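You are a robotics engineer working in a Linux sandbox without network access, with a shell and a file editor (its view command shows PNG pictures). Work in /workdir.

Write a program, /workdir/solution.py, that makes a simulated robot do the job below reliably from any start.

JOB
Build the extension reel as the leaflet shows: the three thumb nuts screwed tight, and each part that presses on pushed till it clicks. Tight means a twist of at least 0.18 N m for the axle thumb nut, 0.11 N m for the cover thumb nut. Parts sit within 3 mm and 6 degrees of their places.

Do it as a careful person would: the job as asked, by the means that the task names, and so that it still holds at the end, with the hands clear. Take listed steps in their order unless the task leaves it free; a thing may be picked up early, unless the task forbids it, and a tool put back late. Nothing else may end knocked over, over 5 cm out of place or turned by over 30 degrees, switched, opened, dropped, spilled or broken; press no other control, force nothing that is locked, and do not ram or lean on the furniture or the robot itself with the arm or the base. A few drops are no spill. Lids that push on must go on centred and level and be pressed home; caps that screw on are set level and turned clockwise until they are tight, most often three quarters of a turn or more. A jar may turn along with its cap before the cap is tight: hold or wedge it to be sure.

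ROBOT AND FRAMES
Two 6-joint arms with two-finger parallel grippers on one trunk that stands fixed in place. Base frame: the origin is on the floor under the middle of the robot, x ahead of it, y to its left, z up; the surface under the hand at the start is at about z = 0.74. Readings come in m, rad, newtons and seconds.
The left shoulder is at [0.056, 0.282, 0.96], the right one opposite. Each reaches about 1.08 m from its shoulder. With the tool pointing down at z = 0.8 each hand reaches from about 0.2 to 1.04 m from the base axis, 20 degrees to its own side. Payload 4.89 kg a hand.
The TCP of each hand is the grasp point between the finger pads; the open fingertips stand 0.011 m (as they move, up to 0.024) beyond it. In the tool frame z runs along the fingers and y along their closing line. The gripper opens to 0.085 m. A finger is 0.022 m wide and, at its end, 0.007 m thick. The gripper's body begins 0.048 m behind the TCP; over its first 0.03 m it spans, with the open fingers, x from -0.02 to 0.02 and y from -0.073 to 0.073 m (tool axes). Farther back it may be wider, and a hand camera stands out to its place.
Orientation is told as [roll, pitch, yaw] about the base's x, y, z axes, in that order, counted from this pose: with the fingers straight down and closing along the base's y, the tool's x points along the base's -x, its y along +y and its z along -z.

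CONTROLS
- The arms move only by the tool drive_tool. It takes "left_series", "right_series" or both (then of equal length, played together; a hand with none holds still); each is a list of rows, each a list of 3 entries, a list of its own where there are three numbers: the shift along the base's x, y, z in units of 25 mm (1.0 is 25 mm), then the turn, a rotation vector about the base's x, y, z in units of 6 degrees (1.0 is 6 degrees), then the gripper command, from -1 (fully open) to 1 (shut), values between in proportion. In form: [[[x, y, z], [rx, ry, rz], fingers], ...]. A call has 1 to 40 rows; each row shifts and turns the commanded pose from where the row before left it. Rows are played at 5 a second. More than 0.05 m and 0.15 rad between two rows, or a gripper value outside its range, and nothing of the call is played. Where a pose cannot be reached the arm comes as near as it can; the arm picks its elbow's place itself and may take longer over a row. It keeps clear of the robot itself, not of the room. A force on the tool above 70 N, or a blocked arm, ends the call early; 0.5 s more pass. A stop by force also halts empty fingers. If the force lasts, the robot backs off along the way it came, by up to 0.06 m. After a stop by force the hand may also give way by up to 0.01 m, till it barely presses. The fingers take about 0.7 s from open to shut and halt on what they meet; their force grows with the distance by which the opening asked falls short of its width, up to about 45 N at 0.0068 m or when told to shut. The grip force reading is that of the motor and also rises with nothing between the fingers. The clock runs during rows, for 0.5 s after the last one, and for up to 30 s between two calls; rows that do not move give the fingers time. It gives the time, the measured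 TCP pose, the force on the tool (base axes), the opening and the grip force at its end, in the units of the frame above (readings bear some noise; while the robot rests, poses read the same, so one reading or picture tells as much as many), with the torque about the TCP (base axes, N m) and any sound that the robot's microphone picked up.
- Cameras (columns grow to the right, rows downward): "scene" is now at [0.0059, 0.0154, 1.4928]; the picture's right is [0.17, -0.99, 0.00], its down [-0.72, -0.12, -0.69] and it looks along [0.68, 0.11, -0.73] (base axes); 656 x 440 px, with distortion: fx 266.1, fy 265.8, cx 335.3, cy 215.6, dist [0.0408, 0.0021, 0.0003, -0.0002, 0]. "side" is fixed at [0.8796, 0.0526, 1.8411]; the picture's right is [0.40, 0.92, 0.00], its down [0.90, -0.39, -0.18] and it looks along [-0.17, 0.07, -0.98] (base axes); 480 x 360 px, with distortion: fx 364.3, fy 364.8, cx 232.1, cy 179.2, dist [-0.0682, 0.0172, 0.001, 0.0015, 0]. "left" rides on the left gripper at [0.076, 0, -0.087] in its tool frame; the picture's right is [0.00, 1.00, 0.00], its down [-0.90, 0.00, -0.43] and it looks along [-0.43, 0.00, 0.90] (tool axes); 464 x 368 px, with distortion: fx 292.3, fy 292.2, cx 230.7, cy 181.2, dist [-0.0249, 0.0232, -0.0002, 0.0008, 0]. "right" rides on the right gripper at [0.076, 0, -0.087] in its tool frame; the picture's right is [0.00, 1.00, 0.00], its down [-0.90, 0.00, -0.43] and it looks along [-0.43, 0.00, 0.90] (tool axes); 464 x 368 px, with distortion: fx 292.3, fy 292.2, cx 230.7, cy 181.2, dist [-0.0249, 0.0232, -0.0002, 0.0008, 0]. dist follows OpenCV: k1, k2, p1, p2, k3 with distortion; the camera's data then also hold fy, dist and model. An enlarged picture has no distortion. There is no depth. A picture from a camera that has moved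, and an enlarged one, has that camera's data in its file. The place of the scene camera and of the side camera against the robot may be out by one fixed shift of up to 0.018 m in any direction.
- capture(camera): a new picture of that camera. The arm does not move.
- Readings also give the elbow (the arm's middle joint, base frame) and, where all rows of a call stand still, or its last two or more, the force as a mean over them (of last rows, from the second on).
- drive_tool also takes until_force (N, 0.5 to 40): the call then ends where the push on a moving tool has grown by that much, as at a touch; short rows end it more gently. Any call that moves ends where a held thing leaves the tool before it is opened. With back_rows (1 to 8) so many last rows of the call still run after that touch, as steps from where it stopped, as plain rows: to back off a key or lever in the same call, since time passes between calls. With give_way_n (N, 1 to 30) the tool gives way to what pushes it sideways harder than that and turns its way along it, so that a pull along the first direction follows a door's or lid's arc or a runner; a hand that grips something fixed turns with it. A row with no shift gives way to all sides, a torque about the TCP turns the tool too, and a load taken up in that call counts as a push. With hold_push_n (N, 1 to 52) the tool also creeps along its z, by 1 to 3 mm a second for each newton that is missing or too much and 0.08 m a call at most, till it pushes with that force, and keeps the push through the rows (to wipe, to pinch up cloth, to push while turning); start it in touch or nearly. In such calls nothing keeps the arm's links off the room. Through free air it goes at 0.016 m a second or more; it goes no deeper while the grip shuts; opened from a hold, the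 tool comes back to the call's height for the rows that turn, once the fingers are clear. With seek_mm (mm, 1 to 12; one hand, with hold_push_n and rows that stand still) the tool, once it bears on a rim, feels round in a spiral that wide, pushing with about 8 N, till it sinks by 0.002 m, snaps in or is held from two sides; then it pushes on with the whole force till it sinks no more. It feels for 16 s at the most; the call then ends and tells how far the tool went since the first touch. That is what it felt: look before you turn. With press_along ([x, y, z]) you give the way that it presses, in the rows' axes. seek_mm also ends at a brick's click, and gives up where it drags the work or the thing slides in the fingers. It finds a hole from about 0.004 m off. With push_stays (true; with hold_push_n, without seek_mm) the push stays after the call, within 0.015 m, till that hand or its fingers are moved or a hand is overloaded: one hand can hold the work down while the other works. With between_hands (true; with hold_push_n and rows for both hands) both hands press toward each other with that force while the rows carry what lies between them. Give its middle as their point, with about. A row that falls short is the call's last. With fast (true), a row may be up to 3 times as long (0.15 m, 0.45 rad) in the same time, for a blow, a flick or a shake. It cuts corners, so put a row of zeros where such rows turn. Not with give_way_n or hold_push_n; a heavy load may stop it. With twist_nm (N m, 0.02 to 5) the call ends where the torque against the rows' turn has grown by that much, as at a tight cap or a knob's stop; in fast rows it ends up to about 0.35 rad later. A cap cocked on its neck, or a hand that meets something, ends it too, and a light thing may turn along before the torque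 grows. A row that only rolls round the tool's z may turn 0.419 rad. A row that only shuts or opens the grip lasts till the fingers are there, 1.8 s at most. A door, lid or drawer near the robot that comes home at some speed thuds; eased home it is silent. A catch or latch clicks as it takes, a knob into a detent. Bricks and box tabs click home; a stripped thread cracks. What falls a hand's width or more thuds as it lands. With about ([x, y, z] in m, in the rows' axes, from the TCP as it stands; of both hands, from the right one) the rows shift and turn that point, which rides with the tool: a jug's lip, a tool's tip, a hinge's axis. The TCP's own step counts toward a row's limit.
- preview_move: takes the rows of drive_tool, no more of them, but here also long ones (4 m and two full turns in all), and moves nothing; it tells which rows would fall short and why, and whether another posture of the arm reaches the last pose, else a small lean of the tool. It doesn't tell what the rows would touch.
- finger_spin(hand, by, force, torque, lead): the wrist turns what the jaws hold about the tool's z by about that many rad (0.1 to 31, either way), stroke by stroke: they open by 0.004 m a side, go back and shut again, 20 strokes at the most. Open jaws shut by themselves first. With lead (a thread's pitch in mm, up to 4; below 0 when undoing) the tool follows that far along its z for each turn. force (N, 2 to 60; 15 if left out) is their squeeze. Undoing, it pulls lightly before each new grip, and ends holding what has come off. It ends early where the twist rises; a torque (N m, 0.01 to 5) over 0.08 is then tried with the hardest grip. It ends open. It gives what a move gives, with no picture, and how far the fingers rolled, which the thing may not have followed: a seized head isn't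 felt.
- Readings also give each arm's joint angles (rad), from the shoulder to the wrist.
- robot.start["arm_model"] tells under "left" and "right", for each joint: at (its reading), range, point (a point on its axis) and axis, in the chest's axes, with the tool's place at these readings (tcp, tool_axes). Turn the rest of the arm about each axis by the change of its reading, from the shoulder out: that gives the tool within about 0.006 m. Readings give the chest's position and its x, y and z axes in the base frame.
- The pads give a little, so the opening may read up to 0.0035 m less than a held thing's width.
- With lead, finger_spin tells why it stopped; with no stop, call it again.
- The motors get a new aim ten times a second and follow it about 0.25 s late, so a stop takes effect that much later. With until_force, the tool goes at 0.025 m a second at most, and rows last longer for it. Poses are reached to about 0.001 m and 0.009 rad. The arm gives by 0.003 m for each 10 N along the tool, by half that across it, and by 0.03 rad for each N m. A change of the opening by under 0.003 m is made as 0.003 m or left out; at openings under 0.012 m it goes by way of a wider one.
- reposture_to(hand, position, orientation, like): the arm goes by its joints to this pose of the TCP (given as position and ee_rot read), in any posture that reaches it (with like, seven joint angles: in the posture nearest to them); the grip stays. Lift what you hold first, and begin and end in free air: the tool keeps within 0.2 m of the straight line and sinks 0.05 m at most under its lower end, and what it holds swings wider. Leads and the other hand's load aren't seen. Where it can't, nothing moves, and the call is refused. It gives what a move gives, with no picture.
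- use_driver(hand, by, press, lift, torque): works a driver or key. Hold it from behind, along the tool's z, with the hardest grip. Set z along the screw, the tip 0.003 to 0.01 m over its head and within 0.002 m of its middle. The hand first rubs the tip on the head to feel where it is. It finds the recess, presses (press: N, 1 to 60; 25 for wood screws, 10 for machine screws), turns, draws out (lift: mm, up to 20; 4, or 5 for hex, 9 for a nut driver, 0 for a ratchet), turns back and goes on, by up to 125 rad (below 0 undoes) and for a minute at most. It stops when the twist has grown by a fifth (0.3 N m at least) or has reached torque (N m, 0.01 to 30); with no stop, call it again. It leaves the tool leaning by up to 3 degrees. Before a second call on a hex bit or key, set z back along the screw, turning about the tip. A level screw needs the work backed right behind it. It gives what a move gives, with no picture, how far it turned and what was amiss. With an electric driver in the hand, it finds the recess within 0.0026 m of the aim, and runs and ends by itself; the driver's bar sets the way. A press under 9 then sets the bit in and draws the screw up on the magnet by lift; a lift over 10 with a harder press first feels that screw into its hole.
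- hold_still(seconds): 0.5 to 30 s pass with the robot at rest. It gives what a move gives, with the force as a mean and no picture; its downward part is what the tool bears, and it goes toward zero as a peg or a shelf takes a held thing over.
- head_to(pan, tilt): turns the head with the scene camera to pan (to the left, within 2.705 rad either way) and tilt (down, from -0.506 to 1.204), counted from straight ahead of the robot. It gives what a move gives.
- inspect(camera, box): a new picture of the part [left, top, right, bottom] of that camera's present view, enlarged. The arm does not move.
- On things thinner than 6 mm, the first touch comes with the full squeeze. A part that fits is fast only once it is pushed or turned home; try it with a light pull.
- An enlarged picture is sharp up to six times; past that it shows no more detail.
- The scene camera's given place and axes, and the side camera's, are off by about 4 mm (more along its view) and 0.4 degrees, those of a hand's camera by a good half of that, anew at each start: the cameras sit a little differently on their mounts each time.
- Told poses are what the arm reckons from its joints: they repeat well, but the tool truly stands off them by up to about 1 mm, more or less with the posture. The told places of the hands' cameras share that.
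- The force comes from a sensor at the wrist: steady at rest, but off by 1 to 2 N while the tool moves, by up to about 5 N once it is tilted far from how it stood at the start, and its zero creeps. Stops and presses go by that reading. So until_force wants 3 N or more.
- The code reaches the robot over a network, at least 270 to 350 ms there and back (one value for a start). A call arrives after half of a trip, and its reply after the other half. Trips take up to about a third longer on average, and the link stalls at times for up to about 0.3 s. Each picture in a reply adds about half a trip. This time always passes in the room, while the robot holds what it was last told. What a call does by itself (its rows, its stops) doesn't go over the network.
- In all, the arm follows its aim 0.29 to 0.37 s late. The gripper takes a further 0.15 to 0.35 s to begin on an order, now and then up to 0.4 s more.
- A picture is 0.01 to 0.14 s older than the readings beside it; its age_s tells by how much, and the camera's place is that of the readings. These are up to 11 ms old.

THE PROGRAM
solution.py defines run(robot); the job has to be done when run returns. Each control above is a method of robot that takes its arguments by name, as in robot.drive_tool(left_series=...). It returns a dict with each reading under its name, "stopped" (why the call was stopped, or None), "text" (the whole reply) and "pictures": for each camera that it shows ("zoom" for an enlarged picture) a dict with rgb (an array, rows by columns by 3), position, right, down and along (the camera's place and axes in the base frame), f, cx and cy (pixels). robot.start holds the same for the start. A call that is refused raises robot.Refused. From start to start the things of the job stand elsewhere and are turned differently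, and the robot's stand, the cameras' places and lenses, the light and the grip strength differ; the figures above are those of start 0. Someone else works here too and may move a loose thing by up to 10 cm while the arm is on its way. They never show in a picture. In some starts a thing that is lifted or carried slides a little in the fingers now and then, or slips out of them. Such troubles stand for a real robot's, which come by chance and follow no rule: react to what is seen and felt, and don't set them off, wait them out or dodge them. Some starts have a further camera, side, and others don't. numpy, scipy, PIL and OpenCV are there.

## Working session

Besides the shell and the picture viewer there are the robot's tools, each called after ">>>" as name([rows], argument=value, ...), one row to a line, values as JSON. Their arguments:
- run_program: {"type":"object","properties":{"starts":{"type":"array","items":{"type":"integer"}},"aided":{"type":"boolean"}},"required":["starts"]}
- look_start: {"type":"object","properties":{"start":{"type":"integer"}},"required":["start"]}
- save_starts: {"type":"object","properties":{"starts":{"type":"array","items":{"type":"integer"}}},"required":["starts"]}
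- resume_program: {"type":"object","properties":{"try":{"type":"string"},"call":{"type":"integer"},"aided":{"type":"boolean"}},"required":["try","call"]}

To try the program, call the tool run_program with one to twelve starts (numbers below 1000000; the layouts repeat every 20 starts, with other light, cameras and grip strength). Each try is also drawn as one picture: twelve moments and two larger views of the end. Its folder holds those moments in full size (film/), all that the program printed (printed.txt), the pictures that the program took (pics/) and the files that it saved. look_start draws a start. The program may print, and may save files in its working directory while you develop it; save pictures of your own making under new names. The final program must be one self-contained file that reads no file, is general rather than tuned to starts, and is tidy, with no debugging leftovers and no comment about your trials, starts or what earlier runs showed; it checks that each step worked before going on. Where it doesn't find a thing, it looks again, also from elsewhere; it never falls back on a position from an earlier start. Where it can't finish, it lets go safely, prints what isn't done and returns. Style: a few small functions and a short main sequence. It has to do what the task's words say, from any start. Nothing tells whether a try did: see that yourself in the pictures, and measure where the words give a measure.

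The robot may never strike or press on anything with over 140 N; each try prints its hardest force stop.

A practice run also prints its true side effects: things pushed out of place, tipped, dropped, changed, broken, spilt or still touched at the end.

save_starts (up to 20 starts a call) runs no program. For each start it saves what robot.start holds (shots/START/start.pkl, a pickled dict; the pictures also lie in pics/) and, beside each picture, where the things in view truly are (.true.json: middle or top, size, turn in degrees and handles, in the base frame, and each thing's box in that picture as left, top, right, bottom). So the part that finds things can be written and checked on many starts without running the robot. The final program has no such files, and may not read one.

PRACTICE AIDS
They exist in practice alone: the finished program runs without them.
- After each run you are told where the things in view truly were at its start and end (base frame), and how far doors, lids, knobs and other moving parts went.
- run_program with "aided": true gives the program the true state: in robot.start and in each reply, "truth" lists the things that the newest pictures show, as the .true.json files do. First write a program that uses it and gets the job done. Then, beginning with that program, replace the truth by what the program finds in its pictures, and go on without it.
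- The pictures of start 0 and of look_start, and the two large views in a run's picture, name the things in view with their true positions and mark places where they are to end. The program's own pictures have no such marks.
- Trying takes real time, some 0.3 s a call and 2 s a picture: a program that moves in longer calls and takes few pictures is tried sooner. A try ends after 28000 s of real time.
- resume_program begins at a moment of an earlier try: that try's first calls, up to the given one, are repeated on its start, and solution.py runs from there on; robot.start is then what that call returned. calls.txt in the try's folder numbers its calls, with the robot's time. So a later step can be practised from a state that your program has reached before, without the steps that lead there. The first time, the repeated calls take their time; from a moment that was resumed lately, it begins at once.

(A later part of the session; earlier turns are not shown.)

```bash
cd /workdir/dev && cat -n p3_vision.py p4_parts.py p5_world.py
```

```text
     1	
     2	# ---------------------------------------------------------------- seeing
     3	
     4	def tint_gap(tints, tint, slack):
     5	    """How far tints lie from what a thing of this tint shows on its partly shaded sides."""
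     6	    slack += 0.2 * np.hypot(*tint[1:])
     7	    return np.linalg.norm((tints - tint + 0.35 * X) / [0.55, slack, slack], axis=-1)
     8	
     9	
    10	class View:
    11	    """An undistorted picture, its camera, and the convex things that stand in its way."""
    12	
    13	    def __init__(self, picture, mount=np.eye(4), grey=0):
    14	        u, _, v = np.linalg.svd(np.array([picture[key] for key in ("right", "down", "along")], float).T)
    15	        self.told = pose(picture["position"], u @ v)
    16	        self.camera = self.told @ mount
    17	        self.f, self.centre = picture["f"], np.array([picture["cx"], picture["cy"]])
    18	        self.image = cv2.GaussianBlur(picture["rgb"].astype(np.float32), (0, 0), 0.7)
    19	        self.size = np.array(self.image.shape[1::-1])
    20	        self.grey, self.fingers, self.screens, self.slopes = grey, [], [], {}
    21	
    22	    def project(self, points):
    23	        seen = moved(inverse(self.camera), points)
    24	        return seen[..., :2] / seen[..., 2:] * self.f + self.centre
    25	
    26	    def scale(self, point):
    27	        """Pixels per metre at a point."""
    28	        return self.f / moved(inverse(self.camera), point)[2]
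    29	
    30	    def shows(self, points):
    31	        pixels = self.project(points)
    32	        clear = ((pixels > 3) & (pixels < self.size - 4)).all(1)
    33	        for faces in self.screens:
    34	            clear[clear] = ~crosses(faces, self.camera[:3, 3], points[clear])
    35	        return clear
    36	
    37	    def tints(self, pixels):
    38	        """Log brightness, red and blue at these pixels, against the board's grey."""
    39	        column, row = np.moveaxis(np.round(pixels).clip(0, self.size - 1).astype(int), -1, 0)
    40	        return np.log(self.image[row, column] + 8) @ np.array([[1 / 3, 1, 0], [1 / 3, -1, -1], [1 / 3, 0, 1]]) - self.grey
    41	
    42	    def outline(self, shape, p, gap=5):
    43	        """The shape's visible edge points at pose p, about gap pixels apart: places, pixels and normals."""
    44	        points, ways = shape.edges(moved(inverse(p), self.camera[:3, 3]), gap / self.scale(moved(p, shape.middle)))
    45	        points, ahead = moved(p, points), moved(p, points + ways * 1e-4)
    46	        clear = self.shows(points)
    47	        pixels = self.project(points[clear])
    48	        normals = (self.project(ahead[clear]) - pixels)[:, ::-1] * [1, -1]
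    49	        return points[clear], pixels, normals / (np.linalg.norm(normals, axis=1)[:, None] + 1e-12)
    50	
    51	    def directions(self, shrink):
    52	        """The picture's edge directions as (cos, sin) of twice their angle, fading where edges are faint."""
    53	        if shrink not in self.slopes:
    54	            small = cv2.resize(np.sqrt(self.image + 4), None, fx=1 / shrink, fy=1 / shrink, interpolation=cv2.INTER_AREA)
    55	            gy, gx = np.gradient(cv2.GaussianBlur(small, (0, 0), 0.6), axis=(0, 1))
    56	            xx, yy, xy = (gx * gx).sum(2), (gy * gy).sum(2), (gx * gy).sum(2)
    57	            field = np.dstack([xx - yy, 2 * xy]) / (xx + yy + 6 * np.median(xx + yy) + 0.004)[..., None]
    58	            self.slopes[shrink] = cv2.GaussianBlur(field, (0, 0), 0.6)
    59	        return self.slopes[shrink]
    60	
    61	    def borders(self, shrink, tint):
    62	        """The outward direction of the borders of what has a tint."""
    63	        if (shrink, tint) not in self.slopes:
    64	            pixels = np.mgrid[:self.size[0], :self.size[1]].T
    65	            inside = 1 / (1 + tint_gap(self.tints(pixels), tint, 0.12) ** 6 / 3) if tint else 0.0 * pixels[..., 0]
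    66	            small = cv2.resize(inside, None, fx=1 / shrink, fy=1 / shrink, interpolation=cv2.INTER_AREA)
    67	            self.slopes[shrink, tint] = -2.0 * np.dstack(np.gradient(cv2.GaussianBlur(small, (0, 0), 0.8))[::-1]).astype(np.float32)
    68	        return self.slopes[shrink, tint]
    69	
    70	    def agreement(self, pixels, normals, shrink, reach=0, tint=None):
    71	        """How well the picture's edges, and the borders of a tint, follow these edge points, for all shifts within reach."""
    72	        field = np.pad(np.dstack([self.directions(shrink), self.borders(shrink, tint)]), ((reach + 1,) * 2, (reach + 1,) * 2, (0, 0)))
    73	        windows = np.lib.stride_tricks.sliding_window_view(field, (2 * reach + 1,) * 2, axis=(0, 1))
    74	        column, row = np.round((pixels + 0.5) / shrink + 0.5).astype(int).T
    75	        wanted = np.c_[normals[:, 0] ** 2 - normals[:, 1] ** 2, 2 * normals[:, 0] * normals[:, 1], normals]
    76	        return np.tensordot(wanted.astype(np.float32), windows[row, column], 2)
    77	
    78	    def nearest_edges(self, pixels, normals, reach):
    79	        """How far the picture's edge lies from each point along its normal, and how distinct it is."""
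    80	        offsets = np.arange(-reach - 2, reach + 2.1, 0.5)
    81	        profile = 0
    82	        for aside in (-2.4, -1.2, 0, 1.2, 2.4):
    83	            at = (pixels + aside * normals[:, ::-1] * [1, -1])[:, None] + offsets[:, None] * normals[:, None]
    84	            profile += cv2.remap(self.image, at.astype(np.float32), None, cv2.INTER_LINEAR, None, cv2.BORDER_REPLICATE) / 5
    85	        slope = np.linalg.norm(profile[:, 4:] - profile[:, :-4], axis=2)
    86	        before, here, after, offsets = slope[:, :-2], slope[:, 1:-1], slope[:, 2:], offsets[3:-3]
    87	        merit = (here >= before) * (here > after) * np.sqrt(here) * np.exp(-0.8 * (offsets / reach) ** 2)
    88	        best = np.arange(len(pixels)), merit.argmax(1)
    89	        a, b, c, found = before[best], here[best], after[best], merit[best] > 0
    90	        return offsets[best[1]] + found * 0.25 * (a - c) / np.minimum(a - 2 * b + c, -1e-6), found * b / (b + 6)
    91	
    92	
    93	def edge_equations(shape, p, view, reach, snap):
    94	    """Linear equations for a step of the pose (6 columns) and of the camera on its mount (6 more)."""
    95	    points, pixels, normals = view.outline(shape, p)
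    96	    if len(points) < 4:
    97	        return np.zeros((0, 12)), np.zeros(0), np.zeros(0)
    98	    scale, jump = view.scale(points.mean(0)), np.zeros(2)
    99	    if snap:
   100	        cells = int(snap * scale / 2) + 1
   101	        votes = view.agreement(pixels, normals, 2, cells, shape.tint)
   102	        jump = 2.0 * (np.array(np.unravel_index(votes.argmax(), votes.shape))[::-1] - cells)
   103	    span = max(2, round(reach * scale))
   104	    offsets, weights = view.nearest_edges(pixels + jump, normals, span)
   105	    seen = moved(inverse(view.camera), points)
   106	    local = np.c_[normals, -(normals * seen[:, :2]).sum(1) / seen[:, 2]] * view.f / seen[:, 2:]
   107	    pull = local @ view.camera[:3, :3].T
   108	    rows = np.c_[pull, np.cross(points - p[:3, 3], pull), -local, -np.cross(seen, local)]
   109	    return rows / span, (offsets + normals @ jump) / span, weights
   110	
   111	
   112	def refine(shape, p, views, freedom, reaches=(2, 1.2, 0.7, 0.4, 0.25), snap=0.0, calibrate=False):
   113	    """Moves pose p till the shape's edges lie on the pictures' edges; freedom is the covariance of p.
   114	
   115	    With calibrate, the views' camera is also moved on its mount."""
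   116	    start, stiffness = p, np.zeros((12, 12))
   117	    stiffness[:6, :6] = np.linalg.inv(freedom)
   118	    stiffness[6:, 6:] = np.diag(1 / np.repeat([0.003, 0.006], 3) ** 2 if calibrate else np.full(6, 1e16))
   119	    for index, reach in enumerate(reaches):
   120	        blocks = [edge_equations(shape, p, view, reach * MM, snap * (index == 0)) for view in views]
   121	        rows, offsets, weights = (np.concatenate(column) for column in zip(*blocks))
   122	        mount = difference(inverse(views[0].told) @ views[0].camera, np.eye(4))
   123	        back, step, trust = np.r_[difference(start, p), -mount * calibrate], np.zeros(12), weights
   124	        for _ in range(5):
   125	            step = np.linalg.solve(rows.T @ (rows * trust[:, None]) + stiffness, rows.T @ (trust * offsets) + stiffness @ back)
   126	            trust = weights / (1 + ((offsets - rows @ step) / 0.25) ** 2)
   127	        p = nudged(p, step)
   128	        for view in views if calibrate else ():
   129	            view.camera = view.camera @ nudged(np.eye(4), step[6:])
   130	    return p
   131	
   132	
   133	def freedom(shift, angle, axes=np.eye(3)):
   134	    """A pose's covariance from its spread along (mm) and about (degrees) three axes."""
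   135	    spread = np.r_[np.ones(3) * shift * MM, np.radians(np.ones(3) * angle)]
   136	    frame = np.kron(np.eye(2), axes)
   137	    return frame @ np.diag(spread ** 2) @ frame.T
   138	
   139	
   140	def support(shape, p, views):
   141	    """The share of the shape's edges that the pictures bear out, and a score that also grows with their length."""
   142	    votes, count = np.zeros(2), 0
   143	    for view in views:
   144	        _, pixels, normals = view.outline(shape, p, 3)
   145	        votes += [view.agreement(pixels, normals, 2, 0, tint).sum() for tint in (None, shape.tint)]
   146	        count += len(pixels)
   147	    return votes[0] / (count + 10), votes[1] - 0.3 * count
   148	
   149	
   150	def guess(shape, rotations, middle, views, across, heights):
   151	    """The rotation, and the place near this middle, that suit the pictures best."""
   152	    cell = across / 12
   153	    steps = np.arange(-across, across + cell / 2, cell)
   154	    shifts = np.stack(np.meshgrid(steps, steps, np.arange(-heights, heights + cell / 2, cell)), -1).reshape(-1, 3)
   155	    layouts = []
   156	    for view in views:
   157	        shrink = max(1, round(cell * view.scale(middle)))
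   158	        cells = np.round((view.project(middle + shifts) - view.project(middle)) / shrink).astype(int)
   159	        layouts.append((view, shrink, np.abs(cells).max(), cells))
   160	    found = []
   161	    for rotation in rotations:
   162	        p, total = pose(middle - rotation @ shape.middle, rotation), 0
   163	        for view, shrink, reach, cells in layouts:
   164	            _, pixels, normals = view.outline(shape, p, 2.5 * shrink)
   165	            total += view.agreement(pixels, normals, shrink, reach, shape.tint)[cells[:, 1] + reach, cells[:, 0] + reach] - 0.2 * len(pixels)
   166	        found.append((total.max(), shifted(p, shifts[total.argmax()])))
   167	    return max(found, key=lambda entry: entry[0])[1]
   168	
   169	
   170	# ---------------------------------------------------------------- the kit
   171	# A part's frame sits in the middle of its foot, with z up, x toward the handle and y to the left, as built.
   172	
   173	STUDS = ((56, 0), (-56, 0))
   174	SHAPES = {
   175	    "shell": Shape(
   176	        [lathe((8, 8.5), (8, 35.1), (7, 36.1)), lathe((3.95, 36.1), (3.95, 50.3), (3, 51.6)),
   177	         block(25.8, 32.6, 0, 21.7, (-102.9, 0)), *[block(52.4, 19, 0, 22.8, (110.2, y)) for y in (45, -45)]],
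   178	        [ring(3, 51.6), ring(7, 36.1), ring(92.8, 52.8), ring(88.6, 52.8), oblong(12.7, 22.7, 21.7, (-104.5, 0)),
   179	         *[oblong(9.7, 9.7, 23.5, (124, y)) for y in (45, -45)]],
   180	        [*tube(88.8, 92.8, 0, 52.8), lathe((90, 0), (90, 8.5))]),
   181	    "closed shell": Shape(
   182	        [lathe((93.6, 53.9), (93.6, 56.9), (92.1, 58.4)), block(20, 114, 23.5, 43.5, (124, 0), fillet=5),
   183	         block(12, 22, 8, 48, (-104.5, 0), fillet=2)], [], [lathe((92.8, 0), (92.8, 52.8))]),
   184	    "bearing bush": Shape(
   185	        [lathe((19, 0), (19, 2.5)), lathe((12.95, 2.5), (12.95, 25.1), (11.6, 26.7))],
   186	        [ring(8.4, 26.7), on_foot(ring(8.4, 0))]),
   187	    "reel drum": Shape(
   188	        [lathe((85, 0), (85, 2.4)), lathe((17.5, 2.4), (17.5, 22.4)),
   189	         *[lathe((2.47, 40.9), (2.47, 55.6), (1.5, 57), at=at) for at in STUDS]],
   190	        [ring(57.4, 40.9), ring(53.85, 40.9), ring(13.5, 22.4), *[ring(1.5, 57, at) for at in STUDS]],
   191	        tube(53.9, 57.4, 2.4, 40.9)),
   192	    "axle washer": Shape([lathe((15.5, 0), (15.5, 1.8))], [ring(4.3, 1.8), on_foot(ring(4.3, 0))]),
   193	    "axle thumb nut": Shape(
   194	        [lathe((12.5, 0), (12.5, 4)), lathe((15.25, 4), (15.25, 12.5), (14.1, 14))],
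   195	        [ring(4.3, 14), on_foot(ring(4.3, 0)), on_foot(ring(12.5, 0))]),
   196	    "carrying handle": Shape(
   197	        [block(20, 114, 15, 35, fillet=5), *[block(8.9, 8.9, 0, 15, (0, y)) for y in (45, -45)]]),
   198	    "lead guide": Shape(
   199	        [block(12, 22, 0, 40, fillet=2)], [on_side(ring(4.65, 0, (0, 27)), x) for x in (6, -6)], [], creases(12, 22, 40, 0.6)),
   200	    "drum cover": Shape(
   201	        [lathe((93.6, 0), (93.6, 3), (92.1, 4.5)), lathe((4, 4.5), (4, 20.2), (3, 21), at=(0, -70)),
   202	         block(54.2, 54.2, 4.5, 20, chamfer=0.8), block(22.6, 26.7, 4.5, 14, (0, 66.2), chamfer=0.8)],
   203	        [*[ring(3.15, 4.5, at) for at in STUDS], oblong(46.7, 46.7, 20), oblong(16.7, 20.7, 14, (0, 66.2)),
   204	         ring(3, 21, (0, -70))]),
   205	    "cover thumb nut": Shape(
   206	        [lathe((8, 0), (8, 4)), lathe((9.93, 4), (9.93, 22.4), (9, 24))],
   207	        [ring(2.78, 24), ring(9, 24), on_foot(ring(2.78, 0)), on_foot(ring(8, 0))]),
   208	    "thermal cutout": Shape([block(16, 20, 0, 22, fillet=1.8), lathe((3, 22), (3, 28), (2, 29))]),
   209	    "reset button": Shape([lathe((7, 0), *rounded(7, 12.4, 2))], [on_foot(ring(3.3, 0))]),
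   210	    "crank grip": Shape(
   211	        [lathe((9.4, 0), (9.4, 17.3)), lathe((9.4, 17.3), (10.9, 21), *rounded(10.9, 30.7, 4))], [on_foot(ring(4.3, 0))]),
   212	    "socket module": Shape(
   213	        [block(46, 46, 0, 28, fillet=2.5)],
   214	        [oblong(8.7, 4.7, 28, (11.1, 0)), oblong(4.7, 7.1, 28, (-11.1, 11.1)), oblong(4.7, 7.1, 28, (-11.1, -11.1))]),
   215	    "board": Shape(
   216	        [block(300, 800, -12, 0), block(26, 62, 0, 18, (-110, -320)), block(46, 8, 0, 8, (35, 357))], [],
   217	        [block(1200, 100, -12, 900, (0, -730)), block(250, 300, -12, 60, (375, 510)), block(250, 300, -12, 60, (375, -530))]),
   218	    "leaflet": Shape(
   219	        [], [np.array([(0, 210, 4), (0, -210, 4), (150, -210, 264), (150, 210, 264)]) * MM],
   220	        [block(195 - x, 420, 0, (x + 10) * 1.76, (97.5 + x / 2, 0)) for x in range(0, 150, 10)]),
   221	}
   222	AXLE_TOP = np.array([0, 0, 51.6]) * MM
   223	WHITE, GREY, BLACK, ORANGE = (0.5, 0.03, -0.05), (0.05, 0.02, 0), (-0.9, 0.03, -0.02), (-0.3, 0.72, -0.3)
   224	BLUE, BRASS, RED = (-0.2, -0.35, 0.41), (-0.4, 0.24, -0.72), (-0.4, 1.0, -0.1)
   225	PALE = WHITE, GREY
   226	
   227	
   228	@dataclass(frozen=True)
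   229	class Part:
   230	    """How a part looks, is held and is fitted; lengths are in mm."""
   231	    tint: tuple          # log brightness, red and blue against the board's grey
   232	    alike: int           # in how many turns about its z it fits the same
   233	    widths: tuple        # across x and across y where the pads bear; 0 where they may not
   234	    zone: tuple          # the heights between which the pads bear
   235	    floor: float         # the lowest that the fingertips may reach
   236	    base: str            # what it goes onto
   237	    seat: tuple          # where its foot ends there
   238	    entry: float         # how far above the seat it first meets something
   239	    finish: str          # "lay", "press" or "screw"
   240	    pitch: float = 0.0
   241	    twist: float = 0.0
   242	
   243	
   244	ROUND = 24
   245	HANDLE, GUIDE = "carrying handle", "lead guide"
   246	PARTS = {
   247	    "bearing bush": Part(WHITE, ROUND, (0, 26), (6, 25), 4.5, "shell", (0, 0, 9), 27.1, "lay"),
   248	    "reel drum": Part(ORANGE, 2, (0, 35), (8, 22), 7, "shell", (0, 0, 12.5), 23, "lay"),
   249	    "axle washer": Part(WHITE, ROUND, (0, 31), (0, 1.8), -1.5, "shell", (0, 0, 36.2), 15.4, "lay"),
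   250	    "axle thumb nut": Part(BLUE, ROUND, (0, 30.5), (4.5, 12.5), 0, "shell", (0, 0, 38), 13.6, "screw", 1.25, 0.18),
   251	    "carrying handle": Part(BLACK, 2, (20, 0), (20, 30), 15, "shell", (124, 0, 8.5), 15, "press"),
   252	    "lead guide": Part(GREY, 2, (12, 22), (2, 38), 0, "shell", (-104.5, 0, 8), 13.7, "press"),
   253	    "drum cover": Part(ORANGE, 1, (54.2, 54.2), (9, 19), 7.5, "reel drum", (0, 0, 41.4), 15.6, "lay"),
   254	    "cover thumb nut 1": Part(BRASS, ROUND, (0, 19.9), (13, 22), 0, "reel drum", (56, 0, 46.3), 10.7, "screw", 0.8, 0.11),
   255	    "cover thumb nut 2": Part(BRASS, ROUND, (0, 19.9), (13, 22), 0, "reel drum", (-56, 0, 46.3), 10.7, "screw", 0.8, 0.11),
   256	    "thermal cutout": Part(BLACK, 2, (16, 20), (2, 20), 0, "drum cover", (0, 66.2, 4.5), 9.5, "press"),
   257	    "reset button": Part(RED, ROUND, (0, 14), (1, 10), -7.5, "thermal cutout", (0, 0, 22), 7, "press"),
   258	    "crank grip": Part(BLACK, ROUND, (0, 21.8), (19, 27), 0, "drum cover", (0, -70, 4.5), 16.5, "press"),
   259	    "socket module": Part(WHITE, 1, (46, 46), (3, 26), 0, "drum cover", (0, 0, 4.5), 15.5, "press"),
   260	}
   261	FACES = {"up": np.eye(3), "broad": turn(Y * np.pi / 2), "narrow": turn(X * np.pi / 2), "down": turn(Y * np.pi)}
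   262	
   263	
   264	@functools.cache
   265	def shape_of(name):
   266	    shape = SHAPES[name.rstrip(" 12")]
   267	    shape.tint = PARTS[name].tint if name in PARTS else None
   268	    if name == HANDLE:
   269	        shape.middle = 25 * MM * Z
   270	    return shape
   271	
   272	
   273	@functools.cache
   274	def bare_shape(name):
   275	    return Shape(shape_of(name).solids)
   276	
   277	
   278	def turns_freely(name):
   279	    """Whether a fitted part goes round with the drum."""
   280	    return name != "shell" and (name == "reel drum" or turns_freely(PARTS[name].base))
   281	
   282	
   283	def kin_of(name):
   284	    """The parts that colour alone does not tell from this one."""
   285	    return [other for other, part in PARTS.items() if part.tint == PARTS[name].tint or {part.tint, PARTS[name].tint} == {*PALE}]
   286	
   287	
   288	def spins(axis, step):
   289	    return [turn(axis * angle) for angle in np.radians(np.arange(0, 360, step))]
   290	
   291	
   292	def resting_rotations(name):
   293	    """The ways in which a loose part may stand, lie or lean, each turned to all sides."""
   294	    if PARTS[name].tint == ORANGE:
   295	        return [spins(Z, 5), *[[yaw @ turn(Y * tilt) for yaw in spins(Z, 15)] for tilt in (0.2, 0.45)]]
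   296	    if name == HANDLE:
   297	        return [[yaw @ turn(X * lean) @ face for yaw in spins(Z, 5)] for face in spins(Y, 90)[:3] for lean in (0, 0.15, -0.15, 0.35, -0.35)]
   298	    if PARTS[name].alike != ROUND:
   299	        leans = [np.eye(3), *[turn(0.33 * way) for way in (X, -X, Y, -Y)]]
   300	        return [[yaw @ lean @ face for yaw in spins(Z, 15)] for face in FACES.values() for lean in leans]
   301	    return [[FACES["up"]], [FACES["down"]], *[[yaw @ tilt for yaw in spins(Z, 15)] for tilt in spins(Y, 18)[1:10]]]
   302	
   303	
   304	def has_colour(name, p, views, limit=1.6):
   305	    """Whether the pictures show the part's colour just inside its outline."""
   306	    samples = []
   307	    for view in views:
   308	        _, pixels, normals = view.outline(bare_shape(name), p)
   309	        samples.append(view.tints(pixels - normals * 1.2 * MM * view.scale(p[:3, 3])))
   310	    samples = np.vstack(samples)
   311	    return len(samples) > 9 and tint_gap(np.median(samples, axis=0), PARTS[name].tint, 0.2) < limit
   312	
   313	
   314	def best_fits(name, poses, views, reaches, count=1):
   315	    shape = shape_of(name)
   316	    fits = [refine(shape, p, views, freedom(3, 10), reaches) for p in poses]
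   317	    return sorted(fits, key=lambda p: -support(shape, p, views)[1] * (1 + has_colour(name, p, views)))[:count]
   318	
   319	
   320	def pin_down(name, p, views):
   321	    """The exact pose of a part that is about at p, or turned over there."""
   322	    shape, turns = shape_of(name), [0 * Z, X, Y, Z, Z / 2, -Z / 2]
   323	    flips = [turn(vector * np.pi) for vector in turns[:{ROUND: 2, 2: 3, 1: 6}[PARTS[name].alike]]]
   324	    p = best_fits(name, [p @ pose(shape.middle - flip @ shape.middle, flip) for flip in flips], views, (2, 1.2, 0.7, 0.4, 0.25))[0]
   325	    if name == "axle washer" and tilt_of(p) > 90:
   326	        p = p @ pose(2 * shape.middle, flips[1])
   327	    flat = refine(shape, levelled(p), views, freedom(2, (0.01, 0.01, 3)), (0.7, 0.4, 0.25)) if tilt_of(p) < 4 else p
   328	    return flat if support(shape, flat, views)[1] > 0.95 * support(shape, p, views)[1] else p
   329	
   330	
   331	def recognise(name, views, spot, across, heights=0.012):
   332	    """The pose near the spot in which the part suits the pictures best."""
   333	    shape, size, part = shape_of(name), across / 12 / MM, PARTS[name]
   334	    tries = [guess(shape, group, spot, views, across, heights) for group in resting_rotations(name)]
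   335	    tries = best_fits(name, tries, views, (2 * size, 1.2 * size, 0.7 * size), 3)
   336	    groups = [spins(Z, 5)] if part.tint == ORANGE else [spins(axis, 12) for axis in (X, Y, Z)[:2 + (part.alike != ROUND)]]
   337	    tries += [guess(shape, p[:3, :3] @ np.array(group), moved(p, shape.middle), views, 0.012, 0.008) for p in tries for group in groups]
   338	    return pin_down(name, best_fits(name, tries, views, (2, 1.2, 0.7, 0.4))[0], views)
   339	
   340	# ---------------------------------------------------------------- the room to move in
   341	
   342	CELL, CORNER = 2 * MM, np.array([-0.2, -1.2])
   343	BOARD_THICKNESS = 12 * MM
   344	
   345	
   346	def fingertip(width):
   347	    """How far the fingertips stand beyond the TCP at an opening."""
   348	    return np.sqrt(0.05715 ** 2 - (width / 2 - 0.006) ** 2) - 0.033
   349	
   350	
   351	def gripper_boxes(width):
   352	    """The gripper as boxes in the tool frame: pads, their backs and their links first, then the body and camera."""
   353	    half, tip = width / 2 / MM, fingertip(width) / MM
   354	    fingers = [(22, 7, tip - 38, tip, half + 3.5), (16, 7, tip - 38, tip - 6, half + 10), (28, 32, tip - 58, tip - 38, half + 14)]
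   355	    return [*[block(*box, (0, side * y)) for *box, y in fingers for side in (1, -1)],
   356	            block(40, 146, -100, -62), block(40, 40, -100, -48), block(93, 80, -150, -80, (-6.5, 0)),
   357	            block(40, 32, -115, -80, (82, 0))]
   358	
   359	
   360	def skin(points, gap):
   361	    """Points on the surface of the box that bounds these."""
   362	    axes = [np.linspace(a, b, int(np.ceil((b - a) / gap)) + 1) for a, b in zip(points.min(0), points.max(0))]
   363	    grid = np.stack(np.meshgrid(*axes), -1).reshape(-1, 3)
   364	    return grid[((grid == grid.min(0)) | (grid == grid.max(0))).any(1)]
   365	
   366	
   367	class Terrain:
   368	    """The heights of all that stands on the table."""
   369	
   370	    def __init__(self, places, table):
   371	        self.table = table
   372	        self.heights = np.full((1200, 850), table, np.float32)
   373	        bodies = [moved(p, solid) for name, p in places.items() for solid in shape_of(name).body]
   374	        for solid in sorted(bodies, key=lambda points: points[:, 2].max()):
   375	            outline = cv2.convexHull(np.round((solid[:, :2] - CORNER) / CELL * 16).astype(np.int32))
   376	            cv2.fillConvexPoly(self.heights, outline, float(solid[:, 2].max()), shift=4)
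   377	        self.widened = {0: self.heights}
   378	
   379	    def height(self, points, margin=0):
   380	        """The greatest height within a margin (in cells) of each point."""
   381	        if margin not in self.widened:
   382	            self.widened[margin] = cv2.dilate(self.heights, np.ones((2 * margin + 1,) * 2))
   383	        column, row = np.moveaxis(np.round(np.nan_to_num(points[..., :2] - CORNER) / CELL).astype(int), -1, 0)
   384	        return self.widened[margin][row.clip(0, 1199), column.clip(0, 849)]
   385	
   386	    def gap(self, poses, points, margin):
   387	        """For each pose, the least height of these points over the terrain."""
   388	        gaps = [np.zeros(0)]
   389	        for first in range(0, len(poses), 500):
   390	            some = poses[first:first + 500]
   391	            placed = points @ some[:, :3, :3].transpose(0, 2, 1) + some[:, None, :3, 3]
   392	            gaps.append((placed[..., 2] - self.height(placed, margin)).min(1))
   393	        return np.concatenate(gaps)
   394	
   395	    def clearance(self, side, hands, width, margin=1):
   396	        """For each hand pose, the gripper's least height over the terrain; -1 where the arm cannot be there."""
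   397	        hands = np.reshape(hands, (-1, 4, 4))
   398	        angles, bones = posture(side, hands)
   399	        fits = ~np.isnan(angles).any(1) & (bones[..., 2] - 0.065 > self.height(bones, 42)).all(1)
   400	        boxes, result = gripper_boxes(width), np.full(len(hands), -1.0)
   401	        fingers = np.vstack([skin(box, 6 * MM) for box in boxes[:4]])
   402	        body = np.vstack([skin(box, 18 * MM) for box in boxes[4:]])
   403	        result[fits] = np.minimum(self.gap(hands[fits], fingers, margin), self.gap(hands[fits], body, margin + 4) - 3 * MM)
   404	        return result
   405	
   406	    def in_sight(self, eyes, targets):
   407	        rays = targets[..., None, :] + (eyes - targets)[..., None, :] * np.linspace(0.2, 1, 30)[:, None] ** 2
   408	        return (rays[..., 2] > self.height(rays)).all(-1)
   409	
   410	
   411	class Chart:
   412	    """The colours of the work place seen from above, for telling where a part may lie."""
   413	
   414	    def __init__(self, places, terrain, views):
   415	        self.points = moved(places["board"], np.mgrid[-0.2:0.3:CELL, -0.64:0.64:CELL, :1].transpose(3, 1, 2, 0)[0])
   416	        self.points[..., 2] = terrain.height(self.points)
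   417	        self.board = np.abs(self.points[..., 2] - places["board"][2, 3]) < MM
   418	        above, layers = self.points + 6 * MM * Z, []
   419	        for view in views:
   420	            seen = view.shows(above.reshape(-1, 3)).reshape(self.board.shape)
   421	            seen[seen] = terrain.in_sight(view.camera[:3, 3], above[seen])
   422	            layers.append(np.where(seen[..., None], view.tints(view.project(above)), np.nan))
   423	        self.tints = np.array(layers)
   424	
   425	    def under(self, places, names, over=0.0):
   426	        """Where one of the named things is uppermost, and higher than a level."""
   427	        heights = Terrain({name: places[name] for name in names if name in places}, 0).height(self.points, 4)
   428	        return heights > np.maximum(over, self.points[..., 2] - MM)
   429	
   430	    def contrast(self, places):
   431	        """How much each point of the bare board differs in brightness from the board around it."""
   432	        bare = self.board & ~self.under(places, PARTS) & (np.abs(self.tints[..., 2]) < 0.15)
   433	        light = np.nan_to_num(self.tints[..., 0])
   434	        sums, counts = (gaussian_filter(layers, (0, 8, 8)) for layers in (light * bare, 1.0 * bare))
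   435	        return np.where(self.board, 1 - np.exp(-((light - sums / (counts + 1e-6)) / 0.15) ** 2), 1)
   436	
   437	    def spots(self, name, places, hint=None):
   438	        """Yields the spots that look most like the part, leaving out those that known things account for."""
   439	        tint, radius = PARTS[name].tint, shape_of(name).radius
   440	        spread = np.array([{WHITE: 0.25, GREY: 0.35}.get(tint, 0.5), 0.13, 0.13])
   441	        likeness = np.exp(-0.5 * (((self.tints - tint) / spread) ** 2).sum(-1)) * (self.contrast(places) if tint in PALE else 1)
   442	        likeness = np.nansum(likeness, axis=0) / np.isfinite(likeness).sum(0).clip(1)
   443	        likeness *= ~self.under(places, ["leaflet", *kin_of(name), *["shell"] * (tint in (BLACK, GREY))])
   444	        likeness *= ~self.under(places, ["board"], places["board"][2, 3] + 0.04)
   445	        blobs = gaussian_filter(likeness, radius / CELL / 2) - gaussian_filter(likeness, radius / CELL * 1.5)
   446	        if hint is not None:
   447	            blobs *= 1 + np.exp(-((self.points - hint)[..., :2] ** 2).sum(2) / 0.12 ** 2)
   448	        while blobs.max() > 0.04:
   449	            spot = self.points[np.unravel_index(blobs.argmax(), blobs.shape)]
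   450	            VAL.append(blobs.max()) # DEV
   451	            blobs[np.linalg.norm(self.points[..., :2] - spot[:2], axis=2) < max(radius, 0.02)] = 0
   452	            yield spot
   453	VAL = [] # DEV
```

```bash
cd /workdir/dev && cat dry.py devlib.py ed.py q.sh n.sh sn.py pp.py
```

```text
"""kinematic dry run: dry.py MODE first last   (MODE: real | rand | slip)"""
import sys,os; sys.path.insert(0,'/workdir/dev')
exec(open('/workdir/dev/off.py').read())
import traceback
from multiprocessing import Pool
from scipy.spatial.transform import Rotation as Ro
T0=time.time(); STATE=None; Rec=lambda r:r; LOGS=[]; _print=print
def note(*a):
    if a[0] in('TROUBLE','FAILED','DETOUR','PLAN','BAD'): LOGS.append(' '.join(str(x) for x in (a[:5] if a[0]=='PLAN' else a)))
def print(*a): pass
Wp=pickle.load(open('/workdir/dev/places.pkl','rb')); Rf={**pickle.load(open('/workdir/dev/fits0.pkl','rb')),**pickle.load(open('/workdir/dev/fits1.pkl','rb'))}
def layout(k):
    r=[r for r in RUNS if int(r[-2:])%20==k%20]
    if not r: return rough(k)
    r=r[0]; pl=dict(Wp[r]); pl['shell']=shifted(pl['shell'],-.6*MM*Z); pl['board']=shifted(pl['board'],-.6*MM*Z)
    for (rr,tag),p in Rf.items():
        if rr==r: pl[tag[0] if tag[0] in PARTS else tag[0]+(' 2' if tag[0]+' 1' in pl else ' 1')]=p
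    if pl['axle washer'][2,2]<0: pl['axle washer']=pl['axle washer']@pose([0,0,.0018],turn(X*np.pi))
    return pl
def rough(k):
    T=[]; rng=np.random.default_rng(k)
    for f in glob.glob('/workdir/shots/%d/pics/*.true.json'%(k%20)): T+=[t for t in json.load(open(f))['things'] if not any(np.allclose(t['centre'],o['centre'],atol=.003) for o in T)]
    c=[t for t in T if 'board' in t['name']][0]['centre']; b=pose([c[0]-.005,c[1],.752]); pl=dict(board=b,shell=b,leaflet=b@pose([.195,rng.uniform(-.03,.06),-.012]))
    for n in PARTS:
        t=[t for t in T if t['name']==n.rstrip(' 12')][n.endswith('2')]; sh=shape_of(n)
        R=turn(Z*np.radians(t.get('yaw',0)+rng.choice([-90,90])))@turn(Y*np.radians(t['tilt'])); p=pose(t['centre']-R@(sh.points.min(0)+sh.points.max(0))/2,R)
        pts=moved(p,sh.points); pl[n]=shifted(p,(Terrain({'board':b},.74).height(pts)-pts[:,2]).max()*Z)
    return pl
_bring=bring
def bring(bench,name): bench.robot.now=name; bench.robot.t=None; _bring(bench,name)
def terr(skip=()): return Terrain({k:v for k,v in TRUE.items() if k not in skip},TRUE['board'][2,3]-.012)
def drop(name,xy,rng,spread):
    t=terr([name]); sh=shape_of(name)
    for k in range(300):
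        face=FACES['up'] if PARTS[name].tint==ORANGE or 'washer' in name else FACES[rng.choice(['up','down','broad','broad','narrow'] if name!=HANDLE else ['broad','broad','down'])]
        if 'axle thumb' in name and rng.random()<.7: face=FACES[rng.choice(['up','down'])]
        p=resting_on(name,np.r_[xy+rng.normal(size=2)*spread*(1+k/100),0],turn(Z*rng.uniform(0,7))@face)
        pts=moved(p,hull_points(name)); h=t.height(pts,0); low=pts[:,2]<.003
        if p[0,3]<TRUE['board'][0,3]-.18 or p[0,3]>TRUE['board'][0,3]+.2 or h.max()>.83: continue
        z=(h-pts[:,2]).max()
        if z-h[low].min()<.003 or (PARTS[name].tint==ORANGE and k>30): return shifted(p,z*Z)
    return shifted(p,z*Z)
def nearest(shape,p,lim=.03):
    for k in ('board','leaflet'):
        if shape is SHAPES[k]: return TRUE[k]
    c=[k for k in PARTS if shape_of(k) is shape]
    if not c: return TRUE['shell']
    k=min(c,key=lambda k:np.linalg.norm(moved(TRUE[k],shape.middle)-moved(p,shape.middle)))
    if np.linalg.norm(moved(TRUE[k],shape.middle)-moved(p,shape.middle))>lim: return None
    return min(turned_alike(k,TRUE[k]),key=lambda q:np.linalg.norm(difference(q,p)[3:]))
def refine(shape,p,*a,**k): q=nearest(shape,p); return p if q is None else q
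def guess(shape,rot,middle,*a): return refine(shape,pose(middle-rot[0]@shape.middle,rot[0]))
def support(shape,p,v): return (.2,0) if nearest(shape,p,.003) is None else (.8,300)
has_colour=lambda *a:True
pin_down=lambda n,p,v:p
def recognise(n,v,spot,*a): p=pose(spot-shape_of(n).middle); q=nearest(shape_of(n),p,.06); return p if q is None else q
class Chart:
    def __init__(s,*a): pass
    def spots(s,name,places,hint=None):
        sh=shape_of(name)
        for k in PARTS:
            m=moved(TRUE[k],sh.middle)
            if shape_of(k) is sh and not any(shape_of(o) is sh and np.linalg.norm(moved(q,sh.middle)-m)<.01 for o,q in places.items()): yield m
_close=close_on
def close_on(bench,arm,name,p,width): bench.robot.want=name,p,width; _close(bench,arm,name,p,width)
class Fake:
    class Refused(Exception): pass
    def __init__(s,seed,slip):
        s.rng=np.random.default_rng(seed); s.slip=slip; s.h={'left':pose([.55,.27,1.06],DOWN),'right':pose([.57,-.18,1.04],DOWN)}
        s.w={k:.085 for k in s.h}; s.load={}; s.tq=0; s.t=None; s.n=0; s.rows=0; s.due=None; s.want=s.now=None
        s.start=dict(s.reading(),pictures={k:dict(f=292,cx=230,cy=181,rgb=np.zeros((368,464,3))) for k in('left','right','scene')})
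    def reading(s,**k):
        d=dict(stopped=None,text='twist',heard=None); s.n+=1
        for a,h in s.h.items(): d.update({a+'_position':h[:3,3],a+'_ee_rot':Ro.from_matrix(h[:3,:3]@DOWN).as_euler('xyz'),a+'_grip_width':s.w[a],a+'_contact_force':np.zeros(3),a+'_wrist_torque':Z*s.tq,a+'_finger_force':0})
        return dict(d,**k)
    def head_to(s,**k): return s.reading()
    def finger_spin(s,hand,**k):
        n=min((k for k in PARTS if 'nut' in k),key=lambda k:np.linalg.norm(TRUE[k][:3,3]-s.h[hand][:3,3])); TRUE[n]=s.seat(n); s.t=None; return s.reading()
    def inspect(s,camera,box):
        c=s.h.get(camera,s.h['left'])@CAMERA
        return s.reading(pictures=dict(zoom=dict(rgb=np.full((36,46,3),128),position=c[:3,3],right=c[:3,0],down=c[:3,1],along=c[:3,2],f=20,cx=23,cy=18)))
    def seat(s,n):
        c=[TRUE[PARTS[k].base]@pose(np.array(PARTS[k].seat)*MM) for k in PARTS if shape_of(k) is shape_of(n)]
        return min(c,key=lambda q:np.linalg.norm(q[:3,3]-TRUE[n][:3,3]))
    def drive_tool(s,until_force=None,hold_push_n=None,seek_mm=None,press_along=None,**series):
        (key,rows),=series.items(); a=key[:-7]
        for sh,ro,g in rows:
            s.rows+=1; sh=np.array(sh)*.025; ro=np.radians(ro)*6
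            if np.linalg.norm(sh)>.05 or np.linalg.norm(ro)>(.419 if not sh.any() else .15): note('BAD','row',sh,ro); raise s.Refused('row')
            old=s.h[a]; h=s.h[a]=nudged(old,np.r_[sh,ro]); w=(1-g)/2*.085
            lo=JOINT_LOW.copy(); JOINT_LOW[:]-=.22; JOINT_HIGH[:]+=.15; bad=np.isnan(posture(a,h)[0]).any(); JOINT_LOW[:]=lo; JOINT_HIGH[:]-=.15
            if bad: note('BAD','unreachable',a,h[:3,3]); s.h[a]=old; return s.reading()
            if a in s.load and w>s.w[a]+1e-4: del s.load[a]; s.t=None
            if a not in s.load:
                if s.want:
                    nm,p,wd=s.want; s.want=None
                    for n in PARTS:
                        if shape_of(n) is shape_of(nm) and np.linalg.norm(moved(TRUE[n],shape_of(n).middle)-moved(p,shape_of(n).middle))<.004:
                            s.load[a]=n,inverse(h)@TRUE[n]; w=wd; s.t=None; s.due=s.rows+s.rng.integers(4,22) if s.rng.random()<s.slip else None
                s.w[a]=w
            if a in s.load: n,held=s.load[a]; TRUE[n]=h@held
            if s.t is None: s.t=terr([l[0] for l in s.load.values()]+[n for n in PARTS if s.now and shape_of(n) is shape_of(s.now) and not np.linalg.norm(difference(TRUE[n],s.seat(n))[:3])<.002])
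            if hold_push_n:
                if ro.any(): s.tq+=.03; continue
                if a in s.load and 'nut' not in n: TRUE[n]=shifted(TRUE[n],(s.seat(n)-TRUE[n])[2,3]*Z); s.h[a]=TRUE[n]@inverse(held)
                s.tq=0; return s.reading(heard='snap')
            JOINT_LOW[:]-=.3; JOINT_HIGH[:]+=.2; room=gap=s.t.clearance(a,h,s.w[a],0)[0]; JOINT_LOW[:]=lo; JOINT_HIGH[:]-=.2
            if a in s.load:
                if s.due and s.rows>=s.due and np.linalg.norm(sh)>.005 and len(s.load)==1:
                    del s.load[a]; s.w[a]=w; TRUE[n]=drop(n,TRUE[n][:2,3],s.rng,.03); s.t=None; note('BAD','slip',n,(inverse(TRUE['shell'])@TRUE[n])[:3,3].round(3).tolist(),round(tilt_of(TRUE[n]))); return s.reading(stopped='left the tool')
                d=difference(TRUE[n],s.seat(n)); part=PARTS[n]
                if np.linalg.norm(d[:2])<.003 and tilt_of(TRUE[n])<5: gap=d[2]-{'lay':0,'press':1.1,'screw':part.entry-6}[part.finish]*MM*(sh[2]<0)
                else: gap=min(room+.001,s.t.gap(h[None],moved(held,hull_points(n)),0)[0])
            if gap<0 and until_force and sh[2]<0:
                s.h[a]=shifted(h,min(-gap,-sh[2])*Z)
                if a in s.load: TRUE[n]=s.h[a]@held
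                return s.reading(stopped='force')
            if min(gap,room)<-.003 and sh[2]<=.002 and sh.any(): note('BAD','hit',a,s.load.get(a,[0])[0],round(gap,3),round(room,3),h[:3,3].round(3).tolist()); break
        return s.reading()
def one(k):
    global TRUE
    TRUE=layout(k); del LOGS[:]; rng=np.random.default_rng(k); t0=time.time()
    if MODE=='rand':
        for n in PARTS:
            if PARTS[n].tint!=ORANGE: TRUE[n]=drop(n,TRUE[n][:2,3],rng,.05)
    first=dict(TRUE); r=Fake(k,.3*(MODE=='slip'))
    try: run(r)
    except Exception: LOGS.append('CRASH '+traceback.format_exc()[-600:])
    pickle.dump((first,TRUE,LOGS),open('/tmp/dry_%d.pkl'%k,'wb'))
    odd=[l for i,l in enumerate(LOGS) if not l.startswith('PLAN') and l not in LOGS[:i] and 'left the tool' not in l and 'come up' not in l]
    if MODE=='slip' and not any(l.startswith(('FAILED','CRASH')) for l in odd): odd=[l for l in odd if 'BAD slip' not in l]
    return '%d: %d calls %d plans %.0fs '%(k,r.n,sum(l.startswith('PLAN') for l in LOGS),time.time()-t0)+' | '.join(odd[-6:])[:600]
if __name__=='__main__':
    MODE=sys.argv[1]; ks=range(int(sys.argv[2]),int(sys.argv[3])) if len(sys.argv)>3 else eval(sys.argv[2])
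    for l in Pool(2).imap(one,ks): _print(l,flush=True)


import pickle, time, re, traceback
T0 = time.time()
_print = print
def print(*a):
    if 'Stopped' in a[0]: _print(a[0][:120])
np.set_printoptions(precision=2, suppress=True, linewidth=250)
LOG = open('notes.txt', 'w')
class Rec:
    """dev: counts calls, keeps truth and zoom pictures"""
    def __init__(s, robot): s._r = robot; s.start = robot.start; s.n = 0; s.t = 0; s.log = []; s.truth = robot.start.get('truth'); Rec.me = s; s.fix()
    def fix(s):
        if STATE:
            s.n = STATE_N
            s.start = dict(s.start, pictures={c: s.capture(camera=c)['pictures'][c] for c in ('left', 'right', 'scene')})
    def __getattr__(s, n):
        f = getattr(s._r, n)
        if not callable(f) or n == 'Refused': return f
        def g(**k):
            s.n += 1
            r = f(**k); s.t = r.get('time_s', s.t); s.last = r
            if n == 'inspect' and r.get('heard'): LOG.write('SOUND %s\n' % r['heard'])
            if n == 'inspect': s.truth = r.get('truth')
            elif r.get('stopped') or n not in ('drive_tool', 'capture') or 'hold_push_n' in k or re.search('sound|heard|click|thud|crack', r['text']):
                LOG.write('   [%d %s] %s\n' % (s.n, n, ' | '.join(l for l in r['text'].split('\n') if not re.match(r'(left|right)_|chest|head|time_s', l)))); LOG.flush()
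            return r
        return g
def note(*a):
    def f(x):
        if isinstance(x, tuple): return '(' + ' '.join(map(f, x)) + ')'
        if isinstance(x, (float, np.floating)): return '%.2f' % x
        return str(x)
    LOG.write('%d %.0fs ' % (Rec.me.n, Rec.me.t) + ' '.join(map(f, a)) + '\n'); LOG.flush()
def keep(bench, tag, steps=None):
    if steps is not None: keep.left = list(steps)
    pickle.dump((bench.places, [(a.mount, a.skew, a.opening, a.grey) for a in bench.arms], bench.active and bench.active.side, bench.fitted, bench.fast, bench.hints, getattr(keep, 'left', None)), open('state_%d.pkl' % Rec.me.n, 'wb')); note('KEPT', tag)
def restore(bench, blob, steps):
    import base64
    bench.places, arms, side, bench.fitted, bench.fast, bench.hints, left = pickle.loads(base64.b64decode(blob))
    for a, (a.mount, a.skew, a.opening, a.grey) in zip(bench.arms, arms):
        if a.side == side: bench.active = a
    for k in list(steps):
        if k not in left: del steps[k]
SHOTS = []
def snap(view, items, tag='', prior=None):
    im = np.clip(view.image * 1.3, 0, 255).astype(np.uint8)
    for sh, p in items:
        for x, y in view.outline(sh, p, 6)[1]: im[int(round(y)), int(round(x))] = (255, 255, 0)
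    cv2.putText(im, '%d %s' % (Rec.me.n, tag), (4, 14), 0, 0.45, (0, 255, 0))
    cv2.imwrite('s_%04d_%03d.jpg' % (Rec.me.n, len(SHOTS)), im[:, :, ::-1])
    SHOTS.append((Rec.me.n, tag, [k for k in SHAPES if SHAPES[k] is items[0][0]], items[0][1], prior)); pickle.dump(SHOTS, open('snaps.pkl', 'wb'))
def sub(f, a, b, cnt=1):
    f='/workdir/dev/'+f; s=open(f).read(); assert a in s, (f,a); open(f,'w').write(s.replace(a,b,cnt))
def between(f, a, b, new):
    f='/workdir/dev/'+f; s=open(f).read(); i=s.index(a); j=s.index(b,i) if b else len(s); open(f,'w').write(s[:i]+new+s[j:])
G,K,V,P,T,A,L,B,W='p1_geom.py p2_kin.py p3_vision.py p4_parts.py p5_world.py p6_arm.py p7_plan.py p8_bench.py p9_work.py'.split()
#!/bin/bash
# q.sh RUN lo hi [width]: notes between two call numbers, repeats folded
/workdir/dev/n.sh $1 ${4:-170} | awk -v lo=$2 -v hi=$3 '{n=$1; gsub(/\[/,"",n); if (n+0>0) cur=n+0; if (cur>=lo && cur<=hi) print}' | grep -v '^ *File\|^ *try: pers\|~~~~\|raise Trouble\|^<run_path\|^$\| real \|FORCE$\|drive_tool\] *$' | awk '{k=$0; sub(/^[0-9]+ [0-9]+s /,"",k); if (k!=p) print; p=k}' | sed 's/  */ /g'
#!/bin/bash
cat /workdir/runs/$1*/notes.txt | sed 's/[a-z]* joints allow a turn[^]]*\]//; s/; the commanded pose now lies.*//; s/: the force on the tool changed by as much as was asked/ FORCE/' | grep -v '^ *\[[0-9]* drive_tool\] *$' | cut -c1-${2:-260}
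import sys,glob,cv2
sys.path.insert(0,'/workdir/dev')
from show import sheet
# sn.py scale cols RUN:call,call ...
ims=[]
for a in sys.argv[3:]:
    r,cs=a.split(':'); r=glob.glob('/workdir/runs/'+r+'*')[0]
    for c in cs.split(','):
        if c.endswith('-'): ims.append(cv2.imread(sorted(glob.glob(r+'/s_%04d_*.jpg'%int(c[:-1])))[0])[:,:,::-1])
        else: ims.append(cv2.imread(sorted(glob.glob(r+'/s_%04d_*.jpg'%int(c)))[-1])[:,:,::-1])
sheet(ims,int(sys.argv[2]),'/workdir/a.png',float(sys.argv[1]))
import sys; sys.path.insert(0,'/workdir/dev')
from off import *
# pp.py scale cols RUN:call,call  (call* = the two pictures up to it)
ims=[]
for a in sys.argv[3:]:
    r,cs=a.split(':')
    for c in cs.split(','):
        for k in before(r,int(c.rstrip('*')),2 if '*' in c else 1):
            im=np.clip(pic(r,k).rgb*1.25,0,255).astype(np.uint8); cv2.putText(im,'%s %d'%(r[-2:],k),(4,16),0,.55,(0,255,0)); ims.append(im)
sheet(ims,int(sys.argv[2]),'/workdir/a.png',float(sys.argv[1]))
```

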